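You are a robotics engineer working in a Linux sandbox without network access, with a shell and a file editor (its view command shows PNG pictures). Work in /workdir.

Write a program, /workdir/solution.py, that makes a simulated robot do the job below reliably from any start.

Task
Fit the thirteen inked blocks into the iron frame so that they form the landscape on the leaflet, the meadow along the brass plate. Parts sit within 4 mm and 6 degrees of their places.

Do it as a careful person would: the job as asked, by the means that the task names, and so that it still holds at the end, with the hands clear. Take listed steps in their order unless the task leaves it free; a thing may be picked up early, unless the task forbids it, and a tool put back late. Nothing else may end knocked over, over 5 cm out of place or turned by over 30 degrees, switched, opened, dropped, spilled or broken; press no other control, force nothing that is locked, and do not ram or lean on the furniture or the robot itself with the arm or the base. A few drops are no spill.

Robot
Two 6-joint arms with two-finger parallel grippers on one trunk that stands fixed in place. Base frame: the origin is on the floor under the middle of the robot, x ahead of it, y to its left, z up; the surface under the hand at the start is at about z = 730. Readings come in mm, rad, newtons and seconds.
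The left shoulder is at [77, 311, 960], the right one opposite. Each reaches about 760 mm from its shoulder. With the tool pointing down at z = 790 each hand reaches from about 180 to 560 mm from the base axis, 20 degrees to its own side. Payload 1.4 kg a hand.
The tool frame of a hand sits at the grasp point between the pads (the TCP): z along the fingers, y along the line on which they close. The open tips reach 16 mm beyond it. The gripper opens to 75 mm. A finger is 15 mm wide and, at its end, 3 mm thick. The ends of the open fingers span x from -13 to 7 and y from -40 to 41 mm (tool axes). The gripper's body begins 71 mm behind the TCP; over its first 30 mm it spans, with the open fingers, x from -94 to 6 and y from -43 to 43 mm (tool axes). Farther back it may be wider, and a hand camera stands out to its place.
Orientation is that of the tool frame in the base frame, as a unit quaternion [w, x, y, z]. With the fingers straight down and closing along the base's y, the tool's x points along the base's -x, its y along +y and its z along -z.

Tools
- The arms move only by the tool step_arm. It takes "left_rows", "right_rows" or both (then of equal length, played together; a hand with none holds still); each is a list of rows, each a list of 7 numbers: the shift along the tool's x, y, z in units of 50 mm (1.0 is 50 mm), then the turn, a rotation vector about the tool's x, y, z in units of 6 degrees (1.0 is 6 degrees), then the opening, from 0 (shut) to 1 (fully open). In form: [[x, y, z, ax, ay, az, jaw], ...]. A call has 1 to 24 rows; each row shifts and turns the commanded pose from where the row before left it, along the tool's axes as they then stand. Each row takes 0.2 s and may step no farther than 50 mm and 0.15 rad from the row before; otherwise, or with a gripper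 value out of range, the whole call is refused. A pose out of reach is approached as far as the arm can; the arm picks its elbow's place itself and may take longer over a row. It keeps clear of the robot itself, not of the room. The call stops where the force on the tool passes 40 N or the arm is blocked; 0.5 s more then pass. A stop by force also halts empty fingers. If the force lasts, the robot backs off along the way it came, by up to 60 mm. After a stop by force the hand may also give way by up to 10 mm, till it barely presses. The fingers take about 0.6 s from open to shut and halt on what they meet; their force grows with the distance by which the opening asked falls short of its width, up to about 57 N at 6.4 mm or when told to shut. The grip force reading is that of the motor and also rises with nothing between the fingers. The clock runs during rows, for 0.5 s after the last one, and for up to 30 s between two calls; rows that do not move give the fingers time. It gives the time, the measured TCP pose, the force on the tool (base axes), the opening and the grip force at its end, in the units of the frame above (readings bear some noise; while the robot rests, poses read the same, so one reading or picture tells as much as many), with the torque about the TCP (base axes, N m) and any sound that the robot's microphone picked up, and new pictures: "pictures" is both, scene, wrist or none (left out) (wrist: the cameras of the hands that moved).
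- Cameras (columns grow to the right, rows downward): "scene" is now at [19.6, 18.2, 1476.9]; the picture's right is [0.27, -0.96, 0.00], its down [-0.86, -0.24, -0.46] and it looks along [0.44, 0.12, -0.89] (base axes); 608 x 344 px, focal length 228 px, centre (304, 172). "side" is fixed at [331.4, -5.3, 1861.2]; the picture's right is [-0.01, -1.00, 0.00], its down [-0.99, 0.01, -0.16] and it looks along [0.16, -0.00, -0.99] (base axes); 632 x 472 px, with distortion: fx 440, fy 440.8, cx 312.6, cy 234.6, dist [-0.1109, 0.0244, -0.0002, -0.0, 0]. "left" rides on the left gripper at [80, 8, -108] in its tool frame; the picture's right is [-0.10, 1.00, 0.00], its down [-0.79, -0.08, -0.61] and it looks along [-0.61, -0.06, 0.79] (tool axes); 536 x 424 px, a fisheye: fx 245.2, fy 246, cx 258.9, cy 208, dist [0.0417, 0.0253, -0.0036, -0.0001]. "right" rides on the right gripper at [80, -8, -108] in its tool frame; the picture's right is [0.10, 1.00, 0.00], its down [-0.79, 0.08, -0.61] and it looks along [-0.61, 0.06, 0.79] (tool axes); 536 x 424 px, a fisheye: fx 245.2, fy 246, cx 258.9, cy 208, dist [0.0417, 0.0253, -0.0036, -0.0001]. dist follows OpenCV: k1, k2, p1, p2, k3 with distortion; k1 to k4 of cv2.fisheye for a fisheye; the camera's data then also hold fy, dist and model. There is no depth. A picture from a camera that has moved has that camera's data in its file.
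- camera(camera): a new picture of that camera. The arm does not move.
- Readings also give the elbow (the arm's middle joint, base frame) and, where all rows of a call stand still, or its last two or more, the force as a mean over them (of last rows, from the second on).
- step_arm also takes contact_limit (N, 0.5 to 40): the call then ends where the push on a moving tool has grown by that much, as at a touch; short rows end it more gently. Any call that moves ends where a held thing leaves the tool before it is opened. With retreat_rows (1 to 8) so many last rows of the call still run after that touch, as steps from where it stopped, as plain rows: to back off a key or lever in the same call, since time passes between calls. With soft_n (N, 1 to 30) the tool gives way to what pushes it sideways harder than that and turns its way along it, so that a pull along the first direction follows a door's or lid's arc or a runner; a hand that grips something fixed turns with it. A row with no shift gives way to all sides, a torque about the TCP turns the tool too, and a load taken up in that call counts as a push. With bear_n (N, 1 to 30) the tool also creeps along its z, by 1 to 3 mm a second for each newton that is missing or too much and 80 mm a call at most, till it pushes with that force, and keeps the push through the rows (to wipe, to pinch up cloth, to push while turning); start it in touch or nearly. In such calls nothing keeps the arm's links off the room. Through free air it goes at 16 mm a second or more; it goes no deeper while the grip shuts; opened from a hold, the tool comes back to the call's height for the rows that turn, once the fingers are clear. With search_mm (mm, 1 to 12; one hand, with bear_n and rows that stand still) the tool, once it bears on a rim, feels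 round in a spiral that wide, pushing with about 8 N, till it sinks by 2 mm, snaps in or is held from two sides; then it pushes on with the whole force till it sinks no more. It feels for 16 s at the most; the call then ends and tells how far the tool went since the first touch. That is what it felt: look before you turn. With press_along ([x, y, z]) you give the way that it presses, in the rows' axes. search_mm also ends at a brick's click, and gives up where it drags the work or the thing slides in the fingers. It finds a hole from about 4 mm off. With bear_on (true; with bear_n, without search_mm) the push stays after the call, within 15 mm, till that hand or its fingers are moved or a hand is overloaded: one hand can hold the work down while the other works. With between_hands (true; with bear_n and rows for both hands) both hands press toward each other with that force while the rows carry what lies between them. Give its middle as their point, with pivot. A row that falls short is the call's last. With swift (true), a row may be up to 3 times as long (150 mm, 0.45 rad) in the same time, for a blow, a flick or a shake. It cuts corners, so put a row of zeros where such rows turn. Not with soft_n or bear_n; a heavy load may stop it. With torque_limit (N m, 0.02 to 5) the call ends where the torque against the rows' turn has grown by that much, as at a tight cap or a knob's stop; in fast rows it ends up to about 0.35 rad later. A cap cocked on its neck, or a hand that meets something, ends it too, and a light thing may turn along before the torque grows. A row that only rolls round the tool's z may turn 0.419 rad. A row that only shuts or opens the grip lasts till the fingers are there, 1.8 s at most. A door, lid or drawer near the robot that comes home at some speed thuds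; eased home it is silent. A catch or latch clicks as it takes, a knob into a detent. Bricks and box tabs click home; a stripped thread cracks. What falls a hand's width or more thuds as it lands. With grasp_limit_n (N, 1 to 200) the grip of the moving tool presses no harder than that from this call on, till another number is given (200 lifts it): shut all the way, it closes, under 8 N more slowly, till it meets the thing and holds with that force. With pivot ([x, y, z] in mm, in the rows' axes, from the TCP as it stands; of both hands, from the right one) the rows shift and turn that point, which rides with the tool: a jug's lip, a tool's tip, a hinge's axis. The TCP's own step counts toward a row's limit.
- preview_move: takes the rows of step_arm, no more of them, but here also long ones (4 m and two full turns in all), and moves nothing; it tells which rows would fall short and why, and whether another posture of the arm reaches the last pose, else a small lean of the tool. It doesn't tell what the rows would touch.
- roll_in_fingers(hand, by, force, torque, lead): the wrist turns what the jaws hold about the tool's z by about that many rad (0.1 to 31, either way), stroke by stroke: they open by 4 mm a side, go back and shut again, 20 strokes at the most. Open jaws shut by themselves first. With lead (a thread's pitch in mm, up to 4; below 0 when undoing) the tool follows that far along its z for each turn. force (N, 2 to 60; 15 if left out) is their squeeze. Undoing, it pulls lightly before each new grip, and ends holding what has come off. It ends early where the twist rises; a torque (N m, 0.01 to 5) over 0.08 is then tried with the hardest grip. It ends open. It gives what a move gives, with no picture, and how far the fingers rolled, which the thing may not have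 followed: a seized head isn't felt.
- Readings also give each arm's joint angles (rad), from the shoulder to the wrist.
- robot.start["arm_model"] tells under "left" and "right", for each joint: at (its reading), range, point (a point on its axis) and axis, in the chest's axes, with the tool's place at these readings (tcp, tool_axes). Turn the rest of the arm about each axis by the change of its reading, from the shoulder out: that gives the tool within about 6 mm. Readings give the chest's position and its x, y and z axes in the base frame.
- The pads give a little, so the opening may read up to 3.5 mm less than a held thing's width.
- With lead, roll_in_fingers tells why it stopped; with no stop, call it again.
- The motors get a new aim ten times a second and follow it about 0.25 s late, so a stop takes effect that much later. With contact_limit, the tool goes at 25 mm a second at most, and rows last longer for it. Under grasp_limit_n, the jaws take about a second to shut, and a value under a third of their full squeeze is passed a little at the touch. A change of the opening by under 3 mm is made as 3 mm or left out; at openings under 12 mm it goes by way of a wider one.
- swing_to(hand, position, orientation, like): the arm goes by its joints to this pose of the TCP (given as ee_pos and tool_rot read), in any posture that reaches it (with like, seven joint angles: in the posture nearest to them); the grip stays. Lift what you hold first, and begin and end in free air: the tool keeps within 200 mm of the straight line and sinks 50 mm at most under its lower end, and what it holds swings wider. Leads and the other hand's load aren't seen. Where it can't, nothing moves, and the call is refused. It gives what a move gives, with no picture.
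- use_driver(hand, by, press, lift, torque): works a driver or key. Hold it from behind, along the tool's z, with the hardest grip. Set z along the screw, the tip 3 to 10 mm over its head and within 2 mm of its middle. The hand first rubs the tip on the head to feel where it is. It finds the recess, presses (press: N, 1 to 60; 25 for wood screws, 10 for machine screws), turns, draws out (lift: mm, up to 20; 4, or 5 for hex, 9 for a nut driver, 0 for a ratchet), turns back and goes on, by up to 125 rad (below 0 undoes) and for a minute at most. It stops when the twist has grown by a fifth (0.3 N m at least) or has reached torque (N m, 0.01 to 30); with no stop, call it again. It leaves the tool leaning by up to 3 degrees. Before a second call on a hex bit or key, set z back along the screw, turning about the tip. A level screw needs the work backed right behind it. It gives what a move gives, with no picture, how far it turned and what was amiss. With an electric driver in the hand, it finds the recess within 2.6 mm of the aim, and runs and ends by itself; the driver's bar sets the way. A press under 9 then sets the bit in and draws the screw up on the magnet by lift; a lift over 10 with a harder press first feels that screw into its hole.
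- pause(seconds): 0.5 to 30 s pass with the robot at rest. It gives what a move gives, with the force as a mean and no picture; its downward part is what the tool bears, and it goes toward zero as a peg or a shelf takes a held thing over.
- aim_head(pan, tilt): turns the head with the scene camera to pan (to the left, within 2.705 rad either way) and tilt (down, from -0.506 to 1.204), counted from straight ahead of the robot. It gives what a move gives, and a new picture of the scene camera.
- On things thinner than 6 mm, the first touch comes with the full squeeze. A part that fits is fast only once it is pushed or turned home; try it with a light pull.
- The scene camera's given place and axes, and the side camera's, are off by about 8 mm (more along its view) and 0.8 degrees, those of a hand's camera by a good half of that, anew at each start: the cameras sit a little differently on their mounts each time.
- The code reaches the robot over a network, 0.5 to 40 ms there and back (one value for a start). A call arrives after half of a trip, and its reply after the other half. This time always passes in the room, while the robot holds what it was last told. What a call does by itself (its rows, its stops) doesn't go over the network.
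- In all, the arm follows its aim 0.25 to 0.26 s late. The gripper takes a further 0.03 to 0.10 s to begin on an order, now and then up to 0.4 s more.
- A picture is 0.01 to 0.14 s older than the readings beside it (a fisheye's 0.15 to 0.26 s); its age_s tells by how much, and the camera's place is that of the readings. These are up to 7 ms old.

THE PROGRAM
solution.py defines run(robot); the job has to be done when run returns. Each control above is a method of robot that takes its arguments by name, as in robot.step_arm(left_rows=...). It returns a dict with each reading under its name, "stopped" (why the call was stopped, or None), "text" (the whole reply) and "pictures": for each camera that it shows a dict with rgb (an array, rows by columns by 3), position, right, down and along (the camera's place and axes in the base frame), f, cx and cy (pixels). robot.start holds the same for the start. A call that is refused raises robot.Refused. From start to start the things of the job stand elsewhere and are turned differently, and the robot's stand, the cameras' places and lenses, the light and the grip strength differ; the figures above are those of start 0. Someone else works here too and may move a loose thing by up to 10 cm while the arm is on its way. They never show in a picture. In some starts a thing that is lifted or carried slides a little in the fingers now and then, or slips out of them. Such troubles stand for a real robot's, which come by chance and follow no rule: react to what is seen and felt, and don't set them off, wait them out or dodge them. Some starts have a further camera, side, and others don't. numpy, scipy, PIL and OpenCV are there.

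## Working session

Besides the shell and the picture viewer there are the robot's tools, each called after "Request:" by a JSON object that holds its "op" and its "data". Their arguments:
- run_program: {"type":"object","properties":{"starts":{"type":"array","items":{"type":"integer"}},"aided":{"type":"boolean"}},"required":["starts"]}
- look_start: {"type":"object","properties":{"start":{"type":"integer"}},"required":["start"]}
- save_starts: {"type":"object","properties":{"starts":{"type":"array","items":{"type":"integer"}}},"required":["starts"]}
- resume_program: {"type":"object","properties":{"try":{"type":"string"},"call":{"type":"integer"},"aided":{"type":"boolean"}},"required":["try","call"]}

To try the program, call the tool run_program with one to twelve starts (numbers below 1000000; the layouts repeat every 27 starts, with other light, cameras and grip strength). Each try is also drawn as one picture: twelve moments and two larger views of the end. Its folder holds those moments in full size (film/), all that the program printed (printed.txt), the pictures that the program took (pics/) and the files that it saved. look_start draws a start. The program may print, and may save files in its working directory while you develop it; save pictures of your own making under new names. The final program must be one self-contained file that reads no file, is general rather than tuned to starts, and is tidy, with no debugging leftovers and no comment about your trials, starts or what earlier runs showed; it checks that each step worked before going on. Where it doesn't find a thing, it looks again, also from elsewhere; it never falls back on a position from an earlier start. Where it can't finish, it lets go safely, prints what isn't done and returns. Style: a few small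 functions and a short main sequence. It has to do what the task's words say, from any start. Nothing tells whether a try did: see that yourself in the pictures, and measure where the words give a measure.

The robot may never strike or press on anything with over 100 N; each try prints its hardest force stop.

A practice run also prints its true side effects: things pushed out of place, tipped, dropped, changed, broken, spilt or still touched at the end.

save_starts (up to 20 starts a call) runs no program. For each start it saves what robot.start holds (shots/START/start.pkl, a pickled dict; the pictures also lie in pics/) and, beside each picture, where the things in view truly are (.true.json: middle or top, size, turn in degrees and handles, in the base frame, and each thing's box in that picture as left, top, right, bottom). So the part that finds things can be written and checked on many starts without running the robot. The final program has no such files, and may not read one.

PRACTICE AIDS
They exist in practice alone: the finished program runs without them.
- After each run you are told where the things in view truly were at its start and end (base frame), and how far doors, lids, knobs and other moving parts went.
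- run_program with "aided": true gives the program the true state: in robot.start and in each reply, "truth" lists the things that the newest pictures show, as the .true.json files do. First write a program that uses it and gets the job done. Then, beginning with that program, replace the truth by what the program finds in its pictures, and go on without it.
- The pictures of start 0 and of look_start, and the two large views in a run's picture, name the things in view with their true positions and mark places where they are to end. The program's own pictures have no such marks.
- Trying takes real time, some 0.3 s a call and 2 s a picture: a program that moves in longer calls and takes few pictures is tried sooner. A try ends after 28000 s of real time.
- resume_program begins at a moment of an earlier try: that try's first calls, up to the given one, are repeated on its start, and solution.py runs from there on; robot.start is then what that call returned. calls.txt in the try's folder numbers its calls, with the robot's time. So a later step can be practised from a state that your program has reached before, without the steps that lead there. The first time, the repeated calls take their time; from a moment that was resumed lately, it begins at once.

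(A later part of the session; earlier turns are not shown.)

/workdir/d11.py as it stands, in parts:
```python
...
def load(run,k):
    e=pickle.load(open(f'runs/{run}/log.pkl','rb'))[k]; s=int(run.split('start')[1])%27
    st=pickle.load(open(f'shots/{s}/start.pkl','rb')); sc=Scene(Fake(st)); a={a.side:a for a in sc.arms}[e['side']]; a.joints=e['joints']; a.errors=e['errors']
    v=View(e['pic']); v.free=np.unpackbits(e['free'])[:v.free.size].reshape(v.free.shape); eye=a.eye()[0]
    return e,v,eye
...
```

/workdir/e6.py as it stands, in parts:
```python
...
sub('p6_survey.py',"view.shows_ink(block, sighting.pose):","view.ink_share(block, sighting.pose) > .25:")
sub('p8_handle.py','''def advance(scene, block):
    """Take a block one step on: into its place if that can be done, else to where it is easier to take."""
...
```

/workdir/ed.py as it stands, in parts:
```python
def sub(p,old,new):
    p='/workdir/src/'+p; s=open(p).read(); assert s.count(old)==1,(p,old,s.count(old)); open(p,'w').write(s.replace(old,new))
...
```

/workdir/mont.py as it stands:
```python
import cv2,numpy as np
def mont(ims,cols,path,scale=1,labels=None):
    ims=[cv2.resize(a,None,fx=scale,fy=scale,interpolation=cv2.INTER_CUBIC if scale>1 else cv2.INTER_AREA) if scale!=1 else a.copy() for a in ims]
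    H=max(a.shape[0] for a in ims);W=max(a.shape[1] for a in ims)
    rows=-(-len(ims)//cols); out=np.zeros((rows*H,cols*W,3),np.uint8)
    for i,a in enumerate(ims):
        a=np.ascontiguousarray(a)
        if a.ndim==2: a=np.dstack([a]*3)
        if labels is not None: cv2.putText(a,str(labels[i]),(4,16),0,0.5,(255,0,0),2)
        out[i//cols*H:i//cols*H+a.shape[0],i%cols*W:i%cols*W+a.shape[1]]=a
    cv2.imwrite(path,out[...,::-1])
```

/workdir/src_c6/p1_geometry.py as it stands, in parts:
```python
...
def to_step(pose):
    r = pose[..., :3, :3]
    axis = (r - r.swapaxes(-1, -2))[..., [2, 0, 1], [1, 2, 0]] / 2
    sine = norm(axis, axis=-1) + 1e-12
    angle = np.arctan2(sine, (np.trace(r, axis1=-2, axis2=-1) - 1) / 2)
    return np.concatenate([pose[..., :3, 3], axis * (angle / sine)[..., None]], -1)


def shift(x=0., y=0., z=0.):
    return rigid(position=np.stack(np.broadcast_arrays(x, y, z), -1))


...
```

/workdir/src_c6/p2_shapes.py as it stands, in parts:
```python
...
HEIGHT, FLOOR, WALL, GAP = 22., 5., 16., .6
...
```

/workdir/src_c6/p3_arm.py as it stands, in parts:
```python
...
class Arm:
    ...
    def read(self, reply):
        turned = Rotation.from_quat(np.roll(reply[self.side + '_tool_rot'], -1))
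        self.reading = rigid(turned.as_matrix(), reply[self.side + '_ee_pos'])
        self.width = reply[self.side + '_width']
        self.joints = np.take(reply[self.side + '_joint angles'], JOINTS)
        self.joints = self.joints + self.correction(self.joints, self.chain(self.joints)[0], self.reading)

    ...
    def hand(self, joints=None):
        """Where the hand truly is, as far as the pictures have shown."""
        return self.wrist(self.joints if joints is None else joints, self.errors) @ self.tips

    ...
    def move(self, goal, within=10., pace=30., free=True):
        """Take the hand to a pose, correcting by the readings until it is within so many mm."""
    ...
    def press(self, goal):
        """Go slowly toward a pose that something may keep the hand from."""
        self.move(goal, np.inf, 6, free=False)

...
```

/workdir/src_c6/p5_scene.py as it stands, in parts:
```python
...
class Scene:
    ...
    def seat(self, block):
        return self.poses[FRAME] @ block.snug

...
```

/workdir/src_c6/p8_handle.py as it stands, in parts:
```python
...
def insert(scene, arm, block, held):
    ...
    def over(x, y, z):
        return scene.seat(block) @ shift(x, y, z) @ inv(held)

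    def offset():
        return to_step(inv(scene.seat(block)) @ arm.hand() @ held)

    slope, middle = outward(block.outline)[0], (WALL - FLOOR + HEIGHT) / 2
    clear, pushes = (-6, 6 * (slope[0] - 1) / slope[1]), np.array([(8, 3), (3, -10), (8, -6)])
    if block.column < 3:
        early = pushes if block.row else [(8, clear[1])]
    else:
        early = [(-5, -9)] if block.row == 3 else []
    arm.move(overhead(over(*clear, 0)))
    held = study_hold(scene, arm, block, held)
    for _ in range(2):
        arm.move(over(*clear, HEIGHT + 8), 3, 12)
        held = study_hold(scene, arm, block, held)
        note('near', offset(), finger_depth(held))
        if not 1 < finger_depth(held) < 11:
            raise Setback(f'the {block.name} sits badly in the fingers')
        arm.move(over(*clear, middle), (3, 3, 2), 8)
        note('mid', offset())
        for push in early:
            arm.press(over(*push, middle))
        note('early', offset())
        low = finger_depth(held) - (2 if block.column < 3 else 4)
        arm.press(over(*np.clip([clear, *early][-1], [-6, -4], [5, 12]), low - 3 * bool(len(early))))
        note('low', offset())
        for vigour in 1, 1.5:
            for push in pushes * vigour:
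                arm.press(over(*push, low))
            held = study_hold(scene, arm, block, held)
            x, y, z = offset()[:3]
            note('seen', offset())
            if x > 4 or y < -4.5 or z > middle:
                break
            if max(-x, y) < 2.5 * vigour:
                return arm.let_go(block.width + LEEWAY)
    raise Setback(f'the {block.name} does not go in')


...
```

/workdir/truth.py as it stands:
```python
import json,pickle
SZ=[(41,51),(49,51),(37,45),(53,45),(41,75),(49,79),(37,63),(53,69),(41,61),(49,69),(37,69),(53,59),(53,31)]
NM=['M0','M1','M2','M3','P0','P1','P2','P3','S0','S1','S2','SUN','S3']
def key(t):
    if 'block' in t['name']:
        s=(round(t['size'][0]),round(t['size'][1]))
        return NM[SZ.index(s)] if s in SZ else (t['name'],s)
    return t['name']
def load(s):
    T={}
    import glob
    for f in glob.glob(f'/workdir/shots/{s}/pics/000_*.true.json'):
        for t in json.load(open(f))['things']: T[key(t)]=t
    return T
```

View /workdir/v/a.png

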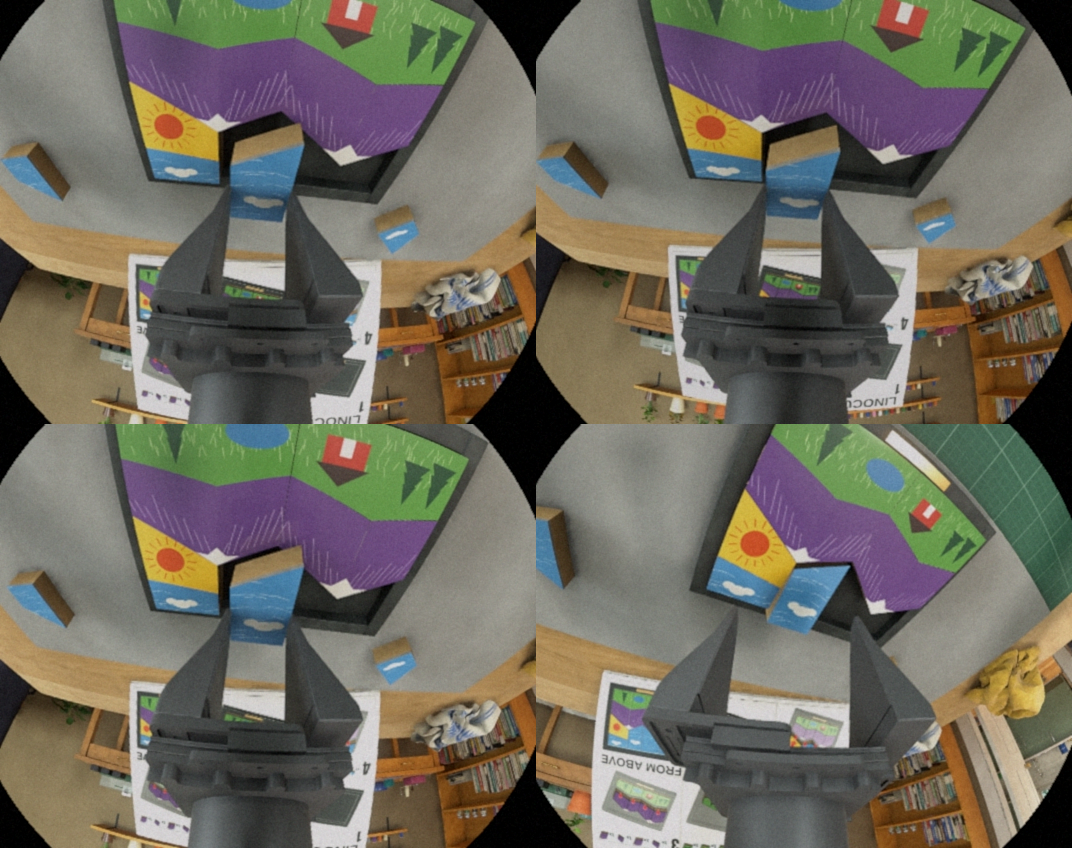

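View /workdir/v/b.png

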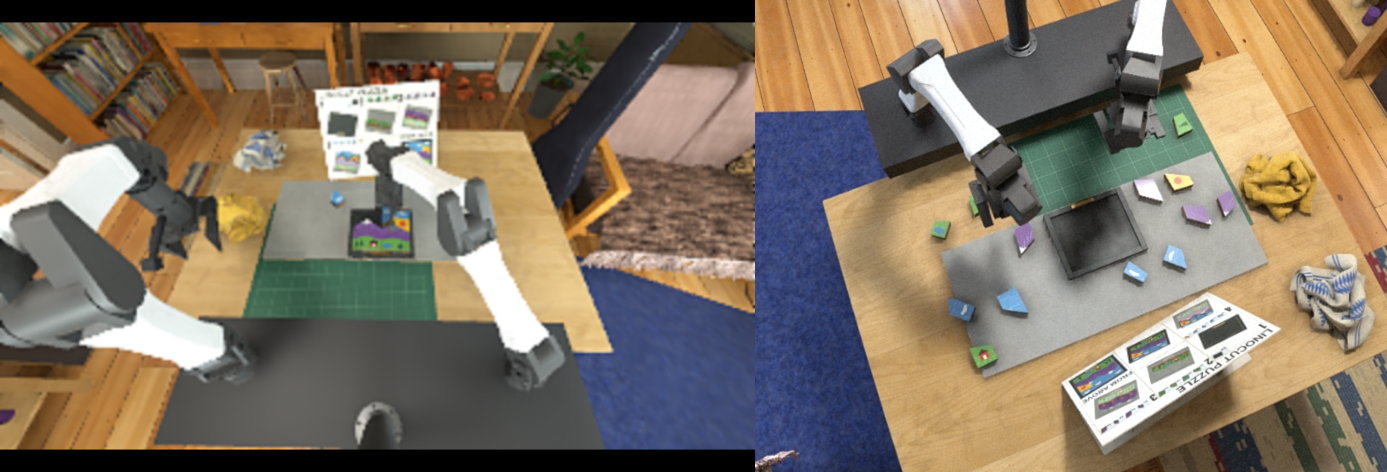

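```bash
cd /workdir && python3 - <<'E'
from dev import *
G=pickle.load(open('runs/021_start118/gl.pkl','rb'))
for g in G:
    if g['side']=='right' and g['pic'] in (110,111,131,132,138,143,144,157,158): print(g['pic'],g['free'],'q',np.degrees(g['joints']).round(1),'dir',np.sign(g['goal']-g['start']).astype(int),'lag',np.degrees(g['aim']-g['joints']).round(1),g['reading'][:3,3].round(0))
L=pickle.load(open('runs/021_start118/log.pkl','rb'))
for k in (43,95,110,111,114,131,132,133,135,144,158,188): print(k,np.degrees(L[k]['errors'][:12]).round(1),(L[k]['errors'][12:]*np.tile([1,1,1,57.3,57.3,57.3],3)).round(1))
E
```

```text
110 False q [ 57.   47.2  73.4  48.3  94.4  27.1] dir [-1 -1 -1  1 -1 -1] lag [-0.1 -1.2 -0.7  0.5 -0.2 -0. ] [ 306.   92.  822.]
110 True q [ 28.   67.3  34.9  67.7  94.2  27.2] dir [-1  1 -1  1 -1  1] lag [-0.1  0.5 -0.2  0.1 -0.3  0.6] [515. -49. 824.]
111 True q [ 26.7  69.9  33.   66.   94.9  27.5] dir [-1  1 -1 -1  1  1] lag [-0.3  0.6 -0.6 -0.1  0.3  0.5] [529. -57. 810.]
131 False q [ -8.4  45.3  77.1  43.8  80.2 -56.9] dir [-1 -1 -1  1 -1 -1] lag [ 0.  -1.2 -1.   0.6  0.1  0.1] [ 535. -379.  822.]
131 True q [  33.3   67.8   33.6   60.9  100.    31.7] dir [ 1  1 -1  1  1  1] lag [ 0.1  0.2  0.6 -0.3  0.6  0.5] [527.  -1. 828.]
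132 True q [  32.7   70.5   31.1   60.1  101.2   32. ] dir [-1  1 -1 -1  1  1] lag [-0.2  0.4  0.3 -0.1  0.8  0.4] [538.  -5. 816.]
138 False q [ 29.6  73.7  29.6  62.1  87.    8.1] dir [-1 -1  1 -1 -1 -1] lag [-0.6  0.9 -0.  -1.3  0.5 -0.8] [526. -18. 793.]
138 False q [ 28.3  67.6  33.9  62.9  87.1   6.8] dir [-1 -1 -1  1 -1 -1] lag [-0.1 -1.  -0.5  0.2  0.3 -0.3] [528. -32. 828.]
143 False q [  37.1   46.1   78.5   24.4  109.2   32.5] dir [-1 -1 -1  1 -1 -1] lag [ 0.1 -1.2 -0.8  0.6 -0.1 -0.2] [508.  -2. 829.]
143 True q [  35.1   57.2   55.    46.1  102.7   32.3] dir [-1  1 -1  1 -1 -1] lag [-0.1  0.6 -0.4  0.3 -0.4  0.1] [ 515.    3.  828.]
144 True q [  34.8   57.3   57.3   43.3  102.4   32.5] dir [-1 -1  1 -1 -1  1] lag [-0.2 -1.4  0.9 -0.8 -0.4  0.4] [ 516.    2.  818.]
157 False q [  36.    49.3   71.2   32.4  106.8   33.8] dir [-1 -1 -1  1 -1 -1] lag [ 0.1 -1.  -1.3  0.8  0.4  0.2] [511.  -4. 829.]
157 True q [ 34.   63.3  42.7  56.4  99.8  32.6] dir [-1  1 -1  1 -1 -1] lag [ 0.1  0.9 -0.9  0.5 -0.3  0.1] [ 516.    1.  827.]
158 True q [  33.    71.5   29.3   62.4  101.5   32.2] dir [-1  1 -1  1  1  1] lag [ 0.3  1.4 -2.1  1.3  0.6  0.5] [533.  -6. 815.]
158 True q [  33.5   72.3   27.5   63.4  101.8   32.7] dir [ 1  1 -1  1  1  1] lag [ 0.1  0.8 -0.9  0.7  0.3  0.4] [531.  -1. 816.]
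43 [ 0.4 -0.6 -1.5  8.2 -1.3  0.2  0.  -1.7  1.7 -1.2  0.2 -0.1] [10.2  1.3 -2.4 -0.3 -0.1 -0.   9.9 -2.8 -3.5 -0.3 -0.   0.4 -0.2  0.4 -0.8 -0.1 -0.  -0. ]
95 [ 0.4 -1.  -1.   7.5 -1.6  0.3  0.  -1.5  0.9 -1.1 -0.7 -0.1] [10.4  1.7 -6.3 -0.3 -0.1 -0.   8.9 -2.7 -7.  -0.1  0.2  0.3 -1.3 -0.4 -1.4  0.   0.  -0. ]
110 [ 0.4 -1.1 -1.   7.4 -1.5  0.3  0.  -1.6  0.9 -1.1 -0.7 -0.1] [10.2  1.9 -6.2 -0.2 -0.1 -0.   8.9 -2.4 -6.8 -0.2  0.2  0.3  0.1  0.2 -0.1 -0.  -0.   0. ]
111 [ 0.4 -1.2 -1.   7.5 -1.5  0.3  0.  -1.6  0.9 -1.1 -0.7 -0.1] [10.1  2.  -6.1 -0.2 -0.1 -0.   8.9 -2.4 -6.7 -0.2  0.2  0.3  0.5  0.4 -0.1 -0.   0.  -0. ]
114 [ 0.3 -1.  -1.   7.4 -1.5  0.3  0.  -1.6  0.8 -1.2 -0.7 -0.1] [ 9.9  3.1 -6.3 -0.2 -0.1 -0.   8.9 -2.5 -7.2 -0.2  0.2  0.3 -0.5  0.  -0.6 -0.  -0.1  0. ]
131 [ 0.3 -0.9 -1.2  7.5 -1.6  0.2  0.  -1.5  0.8 -0.9 -0.7 -0.1] [10.3  3.  -6.3 -0.2 -0.1 -0.   9.2 -2.6 -6.9 -0.1  0.2  0.3  0.  -0.  -0.   0.  -0.   0. ]
132 [ 0.3 -0.9 -1.2  7.5 -1.6  0.2  0.  -1.5  0.8 -0.9 -0.8 -0.1] [10.3  3.  -6.4 -0.2 -0.1 -0.   9.2 -2.6 -7.  -0.1  0.2  0.3  0.3  0.1 -0.1 -0.   0.  -0. ]
133 [ 0.4 -0.9 -1.2  7.5 -1.5  0.2  0.  -1.5  0.8 -0.8 -0.8 -0.1] [11.   2.9 -6.7 -0.2 -0.1 -0.   9.1 -2.6 -7.5 -0.1  0.2  0.3  0.8  0.7 -0.2 -0.   0.  -0. ]
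135 [ 0.4 -0.9 -1.2  7.6 -1.5  0.2  0.  -1.6  0.9 -0.8 -0.8 -0.1] [11.   3.  -6.3 -0.2 -0.1 -0.   9.2 -2.6 -6.8 -0.1  0.2  0.3 -1.9 -1.1  0.8  0.  -0.1  0. ]
144 [ 0.4 -0.9 -1.3  7.6 -1.5  0.2  0.  -1.5  0.7 -1.1 -0.5 -0.1] [ 8.7  4.7 -5.8 -0.2 -0.1 -0.   9.2 -2.5 -5.9 -0.2  0.2  0.4 -0.6 -0.2 -0.5  0.  -0.1 -0. ]
158 [ 0.5 -0.9 -1.4  7.6 -1.5  0.2  0.  -1.5  0.6 -1.3 -0.5 -0.1] [ 6.   4.8 -4.2 -0.1 -0.2 -0.   9.1 -2.6 -4.9 -0.1  0.2  0.4  2.3  1.1 -0.8 -0.   0.1 -0. ]
188 [ 0.5 -0.3 -1.5  7.2 -1.6  0.1  0.  -1.4  0.3 -1.2 -0.7 -0.1] [ 5.2  3.6 -1.4 -0.  -0.3 -0.   8.6 -2.1 -3.8 -0.   0.3  0.5  0.4 -0.1 -0.4  0.   0.  -0. ]
```

```bash
cd /workdir && cat > d21.py <<'E'
import glob,re,numpy as np,sys
np.set_printoptions(precision=1,suppress=True,linewidth=200)
R=[]
for run in sorted(glob.glob('runs/01[5-9]_*')+glob.glob('runs/02*')):
    try: T=open(run+'/notes.txt').read().split('\n')
    except: continue
    seen=None
    for i,l in enumerate(T):
        if l.startswith('plan'): p=l; seen=None; n=0
        if l.startswith('near'): depth=float(l.split(']')[1])
        if l.startswith('seen'): seen=np.array(l[6:-1].split(),float); n+=1
        if l.startswith(('SETBACK','RUB')): seen=None
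        if l.startswith('after') and seen is not None:
            R.append((run[5:],' '.join(p.split()[1:5]),float(p.split()[6]),seen,depth,n,T[i+1].startswith('DONE'))); seen=None
print(len(R),sum(r[-1] for r in R))
for r in R:
    if not r[-1]: print('BAD',*r[:-1])
S=np.array([r[3] for r in R if r[-1]]); D=np.array([r[4] for r in R if r[-1]])
for k,v in dict(x=S[:,0],y=S[:,1],z=S[:,2],zd=S[:,2]-D,yb=S[:,1]+22*np.radians(S[:,3]),xb=S[:,0]-22*np.radians(S[:,4]),rx=S[:,3],ry=S[:,4]).items(): print(k,np.percentile(v,[0,2,10,50,90,95,98,100]))
for r in R:
    if r[-1] and r[3][2]>9.5: print('HIGH',*r[:-1])
E
python3 d21.py
```

```text
488 475
BAD 015_start0 meadow block 4 left -10.0 [ 2.2 -0.6  3.5  1.9  1.   0.2] 6.26 1
BAD 015_start45 meadow block 1 left -0.0 [ 0.2 -0.4  6.4  1.3  2.1 -0.6] 4.75 1
BAD 015_start46 mountain block 3 left 10.0 [ 0.2 -0.6  6.4  1.  -0.2  0.1] 6.34 1
BAD 016_start22 meadow block 1 left -0.0 [ 0.1 -0.8  8.2  1.   1.6 -0.2] 7.12 1
BAD 016_start22 mountain block 3 left -0.0 [ 0.2 -0.3  7.5  0.4  1.1 -0.6] 6.48 1
BAD 016_start22 mountain block 2 left -0.0 [-0.3  0.7  5.8  2.7  2.   0.4] 6.26 1
BAD 016_start22 sky block 3 right -0.0 [-0.3  0.3 11.3  0.9  1.3 -0.1] 9.72 1
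BAD 016_start22 sky block 1 left 5.0 [ 0.2 -0.5  7.5  0.1  1.1 -0.1] 6.15 1
BAD 016_start45 meadow block 1 left -0.0 [ 0.  -0.4 10.4  0.7  1.4 -0.5] 9.46 1
BAD 016_start46 mountain block 3 left 15.0 [ 0.3 -0.6 10.3  1.4  0.4  0.2] 7.99 1
BAD 019_start98 sky block 3 right -0.0 [-0.4 -1.8  7.8  0.1  1.4 -0.5] 6.52 1
BAD 021_start118 sky block 3 right 15.0 [ 0.6  3.3 11.6  3.   2.4  0.2] 5.0 2
BAD 021_start118 sky block 3 right 20.0 [ 0.5  1.3 10.9  3.7  1.  -0. ] 4.96 1
x [-2.2 -0.8 -0.2  0.2  0.6  0.8  1.   1.9]
y [-4.  -2.3 -1.4 -0.4  0.3  0.6  0.9  1.7]
z [-1.2  0.4  1.8  6.5  8.7  9.7 10.5 11.4]
zd [-7.6 -6.  -4.5  0.2  1.5  2.   2.6  5.1]
yb [-4.1 -1.6 -0.9  0.   0.9  1.1  1.6  2.4]
xb [-2.7 -1.2 -0.6 -0.2  0.4  0.5  0.8  1.6]
rx [-6.1 -0.6  0.4  1.3  2.1  2.5  3.6  6.6]
ry [-2.  -0.2  0.1  0.9  1.7  1.9  2.3  4.9]
HIGH 015_start46 mountain block 1 left 5.0 [ 0.2 -0.3 10.2  1.3  0.  -0.1] 9.63 1
HIGH 015_start7 mountain block 1 left 5.0 [ 0.1 -0.4 10.6  1.3  0.3 -0.2] 10.61 1
HIGH 016_start22 mountain block 1 left -5.0 [ 0.5 -0.3  9.7  1.8  1.9  0. ] 7.03 1
HIGH 016_start46 meadow block 1 left -0.0 [-0.1 -0.6 10.8  0.9  0.6  0.3] 9.87 1
HIGH 016_start46 mountain block 1 left 5.0 [ 0.4 -0.6 10.9  1.6  0.1 -0.4] 9.62 1
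HIGH 017_start55 sky block 1 left -0.0 [ 0.5  1.5 10.3  1.8  2.6 -1.7] 6.02 1
HIGH 017_start57 mountain block 1 left -0.0 [ 1.3  0.3 10.6  1.6  4.9 -0.7] 9.42 1
HIGH 017_start62 sky block 2 right -0.0 [ 0.  -2.2  9.9  0.   0.1  0.1] 8.09 1
HIGH 017_start65 mountain block 3 left -0.0 [ 0.3 -0.4 10.6  1.1  0.4 -0. ] 9.62 1
HIGH 017_start65 mountain block 1 left 5.0 [ 0.3 -0.1 10.5  2.1 -0.  -0.4] 10.62 1
HIGH 017_start65 sky block 1 left 5.0 [ 0.4 -0.7 10.4  0.8  1.1 -0. ] 9.03 1
HIGH 017_start68 meadow block 2 right 5.0 [ 0.4 -0.5 10.1  2.3  1.  -0.2] 10.03 1
HIGH 019_start101 sky block 1 left 10.0 [ 0.3 -1.2 11.4  0.8  1.4  0.4] 10.53 1
HIGH 019_start81 meadow block 3 right 15.0 [ 0.3 -3.1 10.   0.8 -0.3  0.3] 8.39 1
HIGH 019_start81 mountain block 3 left -0.0 [-0.1 -1.4 10.1  1.4  1.   0.1] 9.94 1
HIGH 019_start81 mountain block 1 right 5.0 [ 0.7 -0.5 11.2  2.1 -0.2 -0.3] 9.71 1
HIGH 019_start85 meadow block 1 right 15.0 [ 0.5 -1.4  9.7  1.5  1.4 -0.4] 7.68 1
HIGH 019_start98 mountain block 3 left 5.0 [ 0.4  0.1 10.5  1.5  1.7 -0.3] 9.98 1
HIGH 020_start107 mountain block 2 left -0.0 [ 0.3 -1.3  9.9  1.2  1.7 -0. ] 9.18 1
HIGH 021_start114 meadow block 3 right -0.0 [ 0.6 -1.1  9.6  1.2  1.  -0.3] 8.34 1
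HIGH 021_start114 mountain block 1 right 15.0 [ 0.5 -1.5 10.3  2.4  1.1 -0.6] 7.95 1
HIGH 021_start118 sky block 2 right 25.0 [ 0.7 -1.8 10.2  1.6  2.1  0.2] 7.19 2
HIGH 021_start126 sky block 1 left -0.0 [-1.  -1.1  9.9  1.6  1.  -0.4] 9.07 1
HIGH 021_start127 sky block 3 right 35.0 [ 0.7 -1.1 10.2  2.4  2.6 -0. ] 5.13 2
HIGH 021_start129 mountain block 1 left 5.0 [ 0.3  0.4 10.8  1.   0.4  0.1] 10.37 1
HIGH 021_start133 sky block 2 right 10.0 [ 0.1 -0.9 10.4  0.4  1.1  0.3] 6.65 1
```

```bash
cd /workdir && python3 - <<'E'
from ed import *
sub('p8_handle.py','''    def offset():
        return to_step(inv(scene.seat(block)) @ arm.hand() @ held)
''','''    def underside_offset():
        under = shift(z=-HEIGHT)
        return (inv(scene.seat(block) @ under) @ arm.hand() @ held @ under)[:3, 3]
''')
sub('p8_handle.py','''    for _ in range(2):
        arm.move(over(*clear, HEIGHT + 8), 3, 12)''','''    for level in middle, middle - 4:
        arm.move(over(*clear, HEIGHT + 8), 3, 12)''')
sub('p8_handle.py',"arm.move(over(*clear, middle), (3, 3, 2), 8)","arm.move(over(*clear, level), (3, 3, 2), 8)")
sub('p8_handle.py',"arm.press(over(*push, middle))","arm.press(over(*push, level))")
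sub('p8_handle.py',"for vigour in 1, 1.5:","for vigour in 1, 1.5, 1.8:")
sub('p8_handle.py',"x, y, z = offset()[:3]","x, y, z = underside_offset()")
sub('p8_handle.py',"if max(-x, y) < 2.5 * vigour:","if max(-x, y) < 2 * vigour:")
s=open('src/p8_handle.py').read()
import re
s=re.sub(r"(note\('\w+', )offset\(\)",r"\1to_step(inv(scene.seat(block)) @ arm.hand() @ held)",s)
open('src/p8_handle.py','w').write(s)
E
sed -n '/^def insert/,/^def advance/p' src/p8_handle.py; ./build.sh x_dev.py; python3 -c "import solution"
```

```text
def insert(scene, arm, block, held):
    """Slide the held block against its neighbours, which stand above the frame's wall, and let it down."""
    def over(x, y, z):
        return scene.seat(block) @ shift(x, y, z) @ inv(held)

    def underside_offset():
        under = shift(z=-HEIGHT)
        return (inv(scene.seat(block) @ under) @ arm.hand() @ held @ under)[:3, 3]

    slope, middle = outward(block.outline)[0], (WALL - FLOOR + HEIGHT) / 2
    clear, pushes = (-6, 6 * (slope[0] - 1) / slope[1]), np.array([(8, 3), (3, -10), (8, -6)])
    if block.column < 3:
        early = pushes if block.row else [(8, clear[1])]
    else:
        early = [(-5, -9)] if block.row == 3 else []
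    arm.move(overhead(over(*clear, 0)))
    held = study_hold(scene, arm, block, held)
    for level in middle, middle - 4:
        arm.move(over(*clear, HEIGHT + 8), 3, 12)
        held = study_hold(scene, arm, block, held)
        note('near', to_step(inv(scene.seat(block)) @ arm.hand() @ held), finger_depth(held))
        if not 1 < finger_depth(held) < 11:
            raise Setback(f'the {block.name} sits badly in the fingers')
        arm.move(over(*clear, level), (3, 3, 2), 8)
        note('mid', to_step(inv(scene.seat(block)) @ arm.hand() @ held))
        for push in early:
            arm.press(over(*push, level))
        note('early', to_step(inv(scene.seat(block)) @ arm.hand() @ held))
        low = finger_depth(held) - (2 if block.column < 3 else 4)
        arm.press(over(*np.clip([clear, *early][-1], [-6, -4], [5, 12]), low - 3 * bool(len(early))))
        note('low', to_step(inv(scene.seat(block)) @ arm.hand() @ held))
        for vigour in 1, 1.5, 1.8:
            for push in pushes * vigour:
                arm.press(over(*push, low))
            held = study_hold(scene, arm, block, held)
            x, y, z = underside_offset()
            note('seen', to_step(inv(scene.seat(block)) @ arm.hand() @ held))
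            if x > 4 or y < -4.5 or z > middle:
                break
            if max(-x, y) < 2 * vigour:
                return arm.let_go(block.width + LEEWAY)
    raise Setback(f'the {block.name} does not go in')


def advance(scene, block):
```

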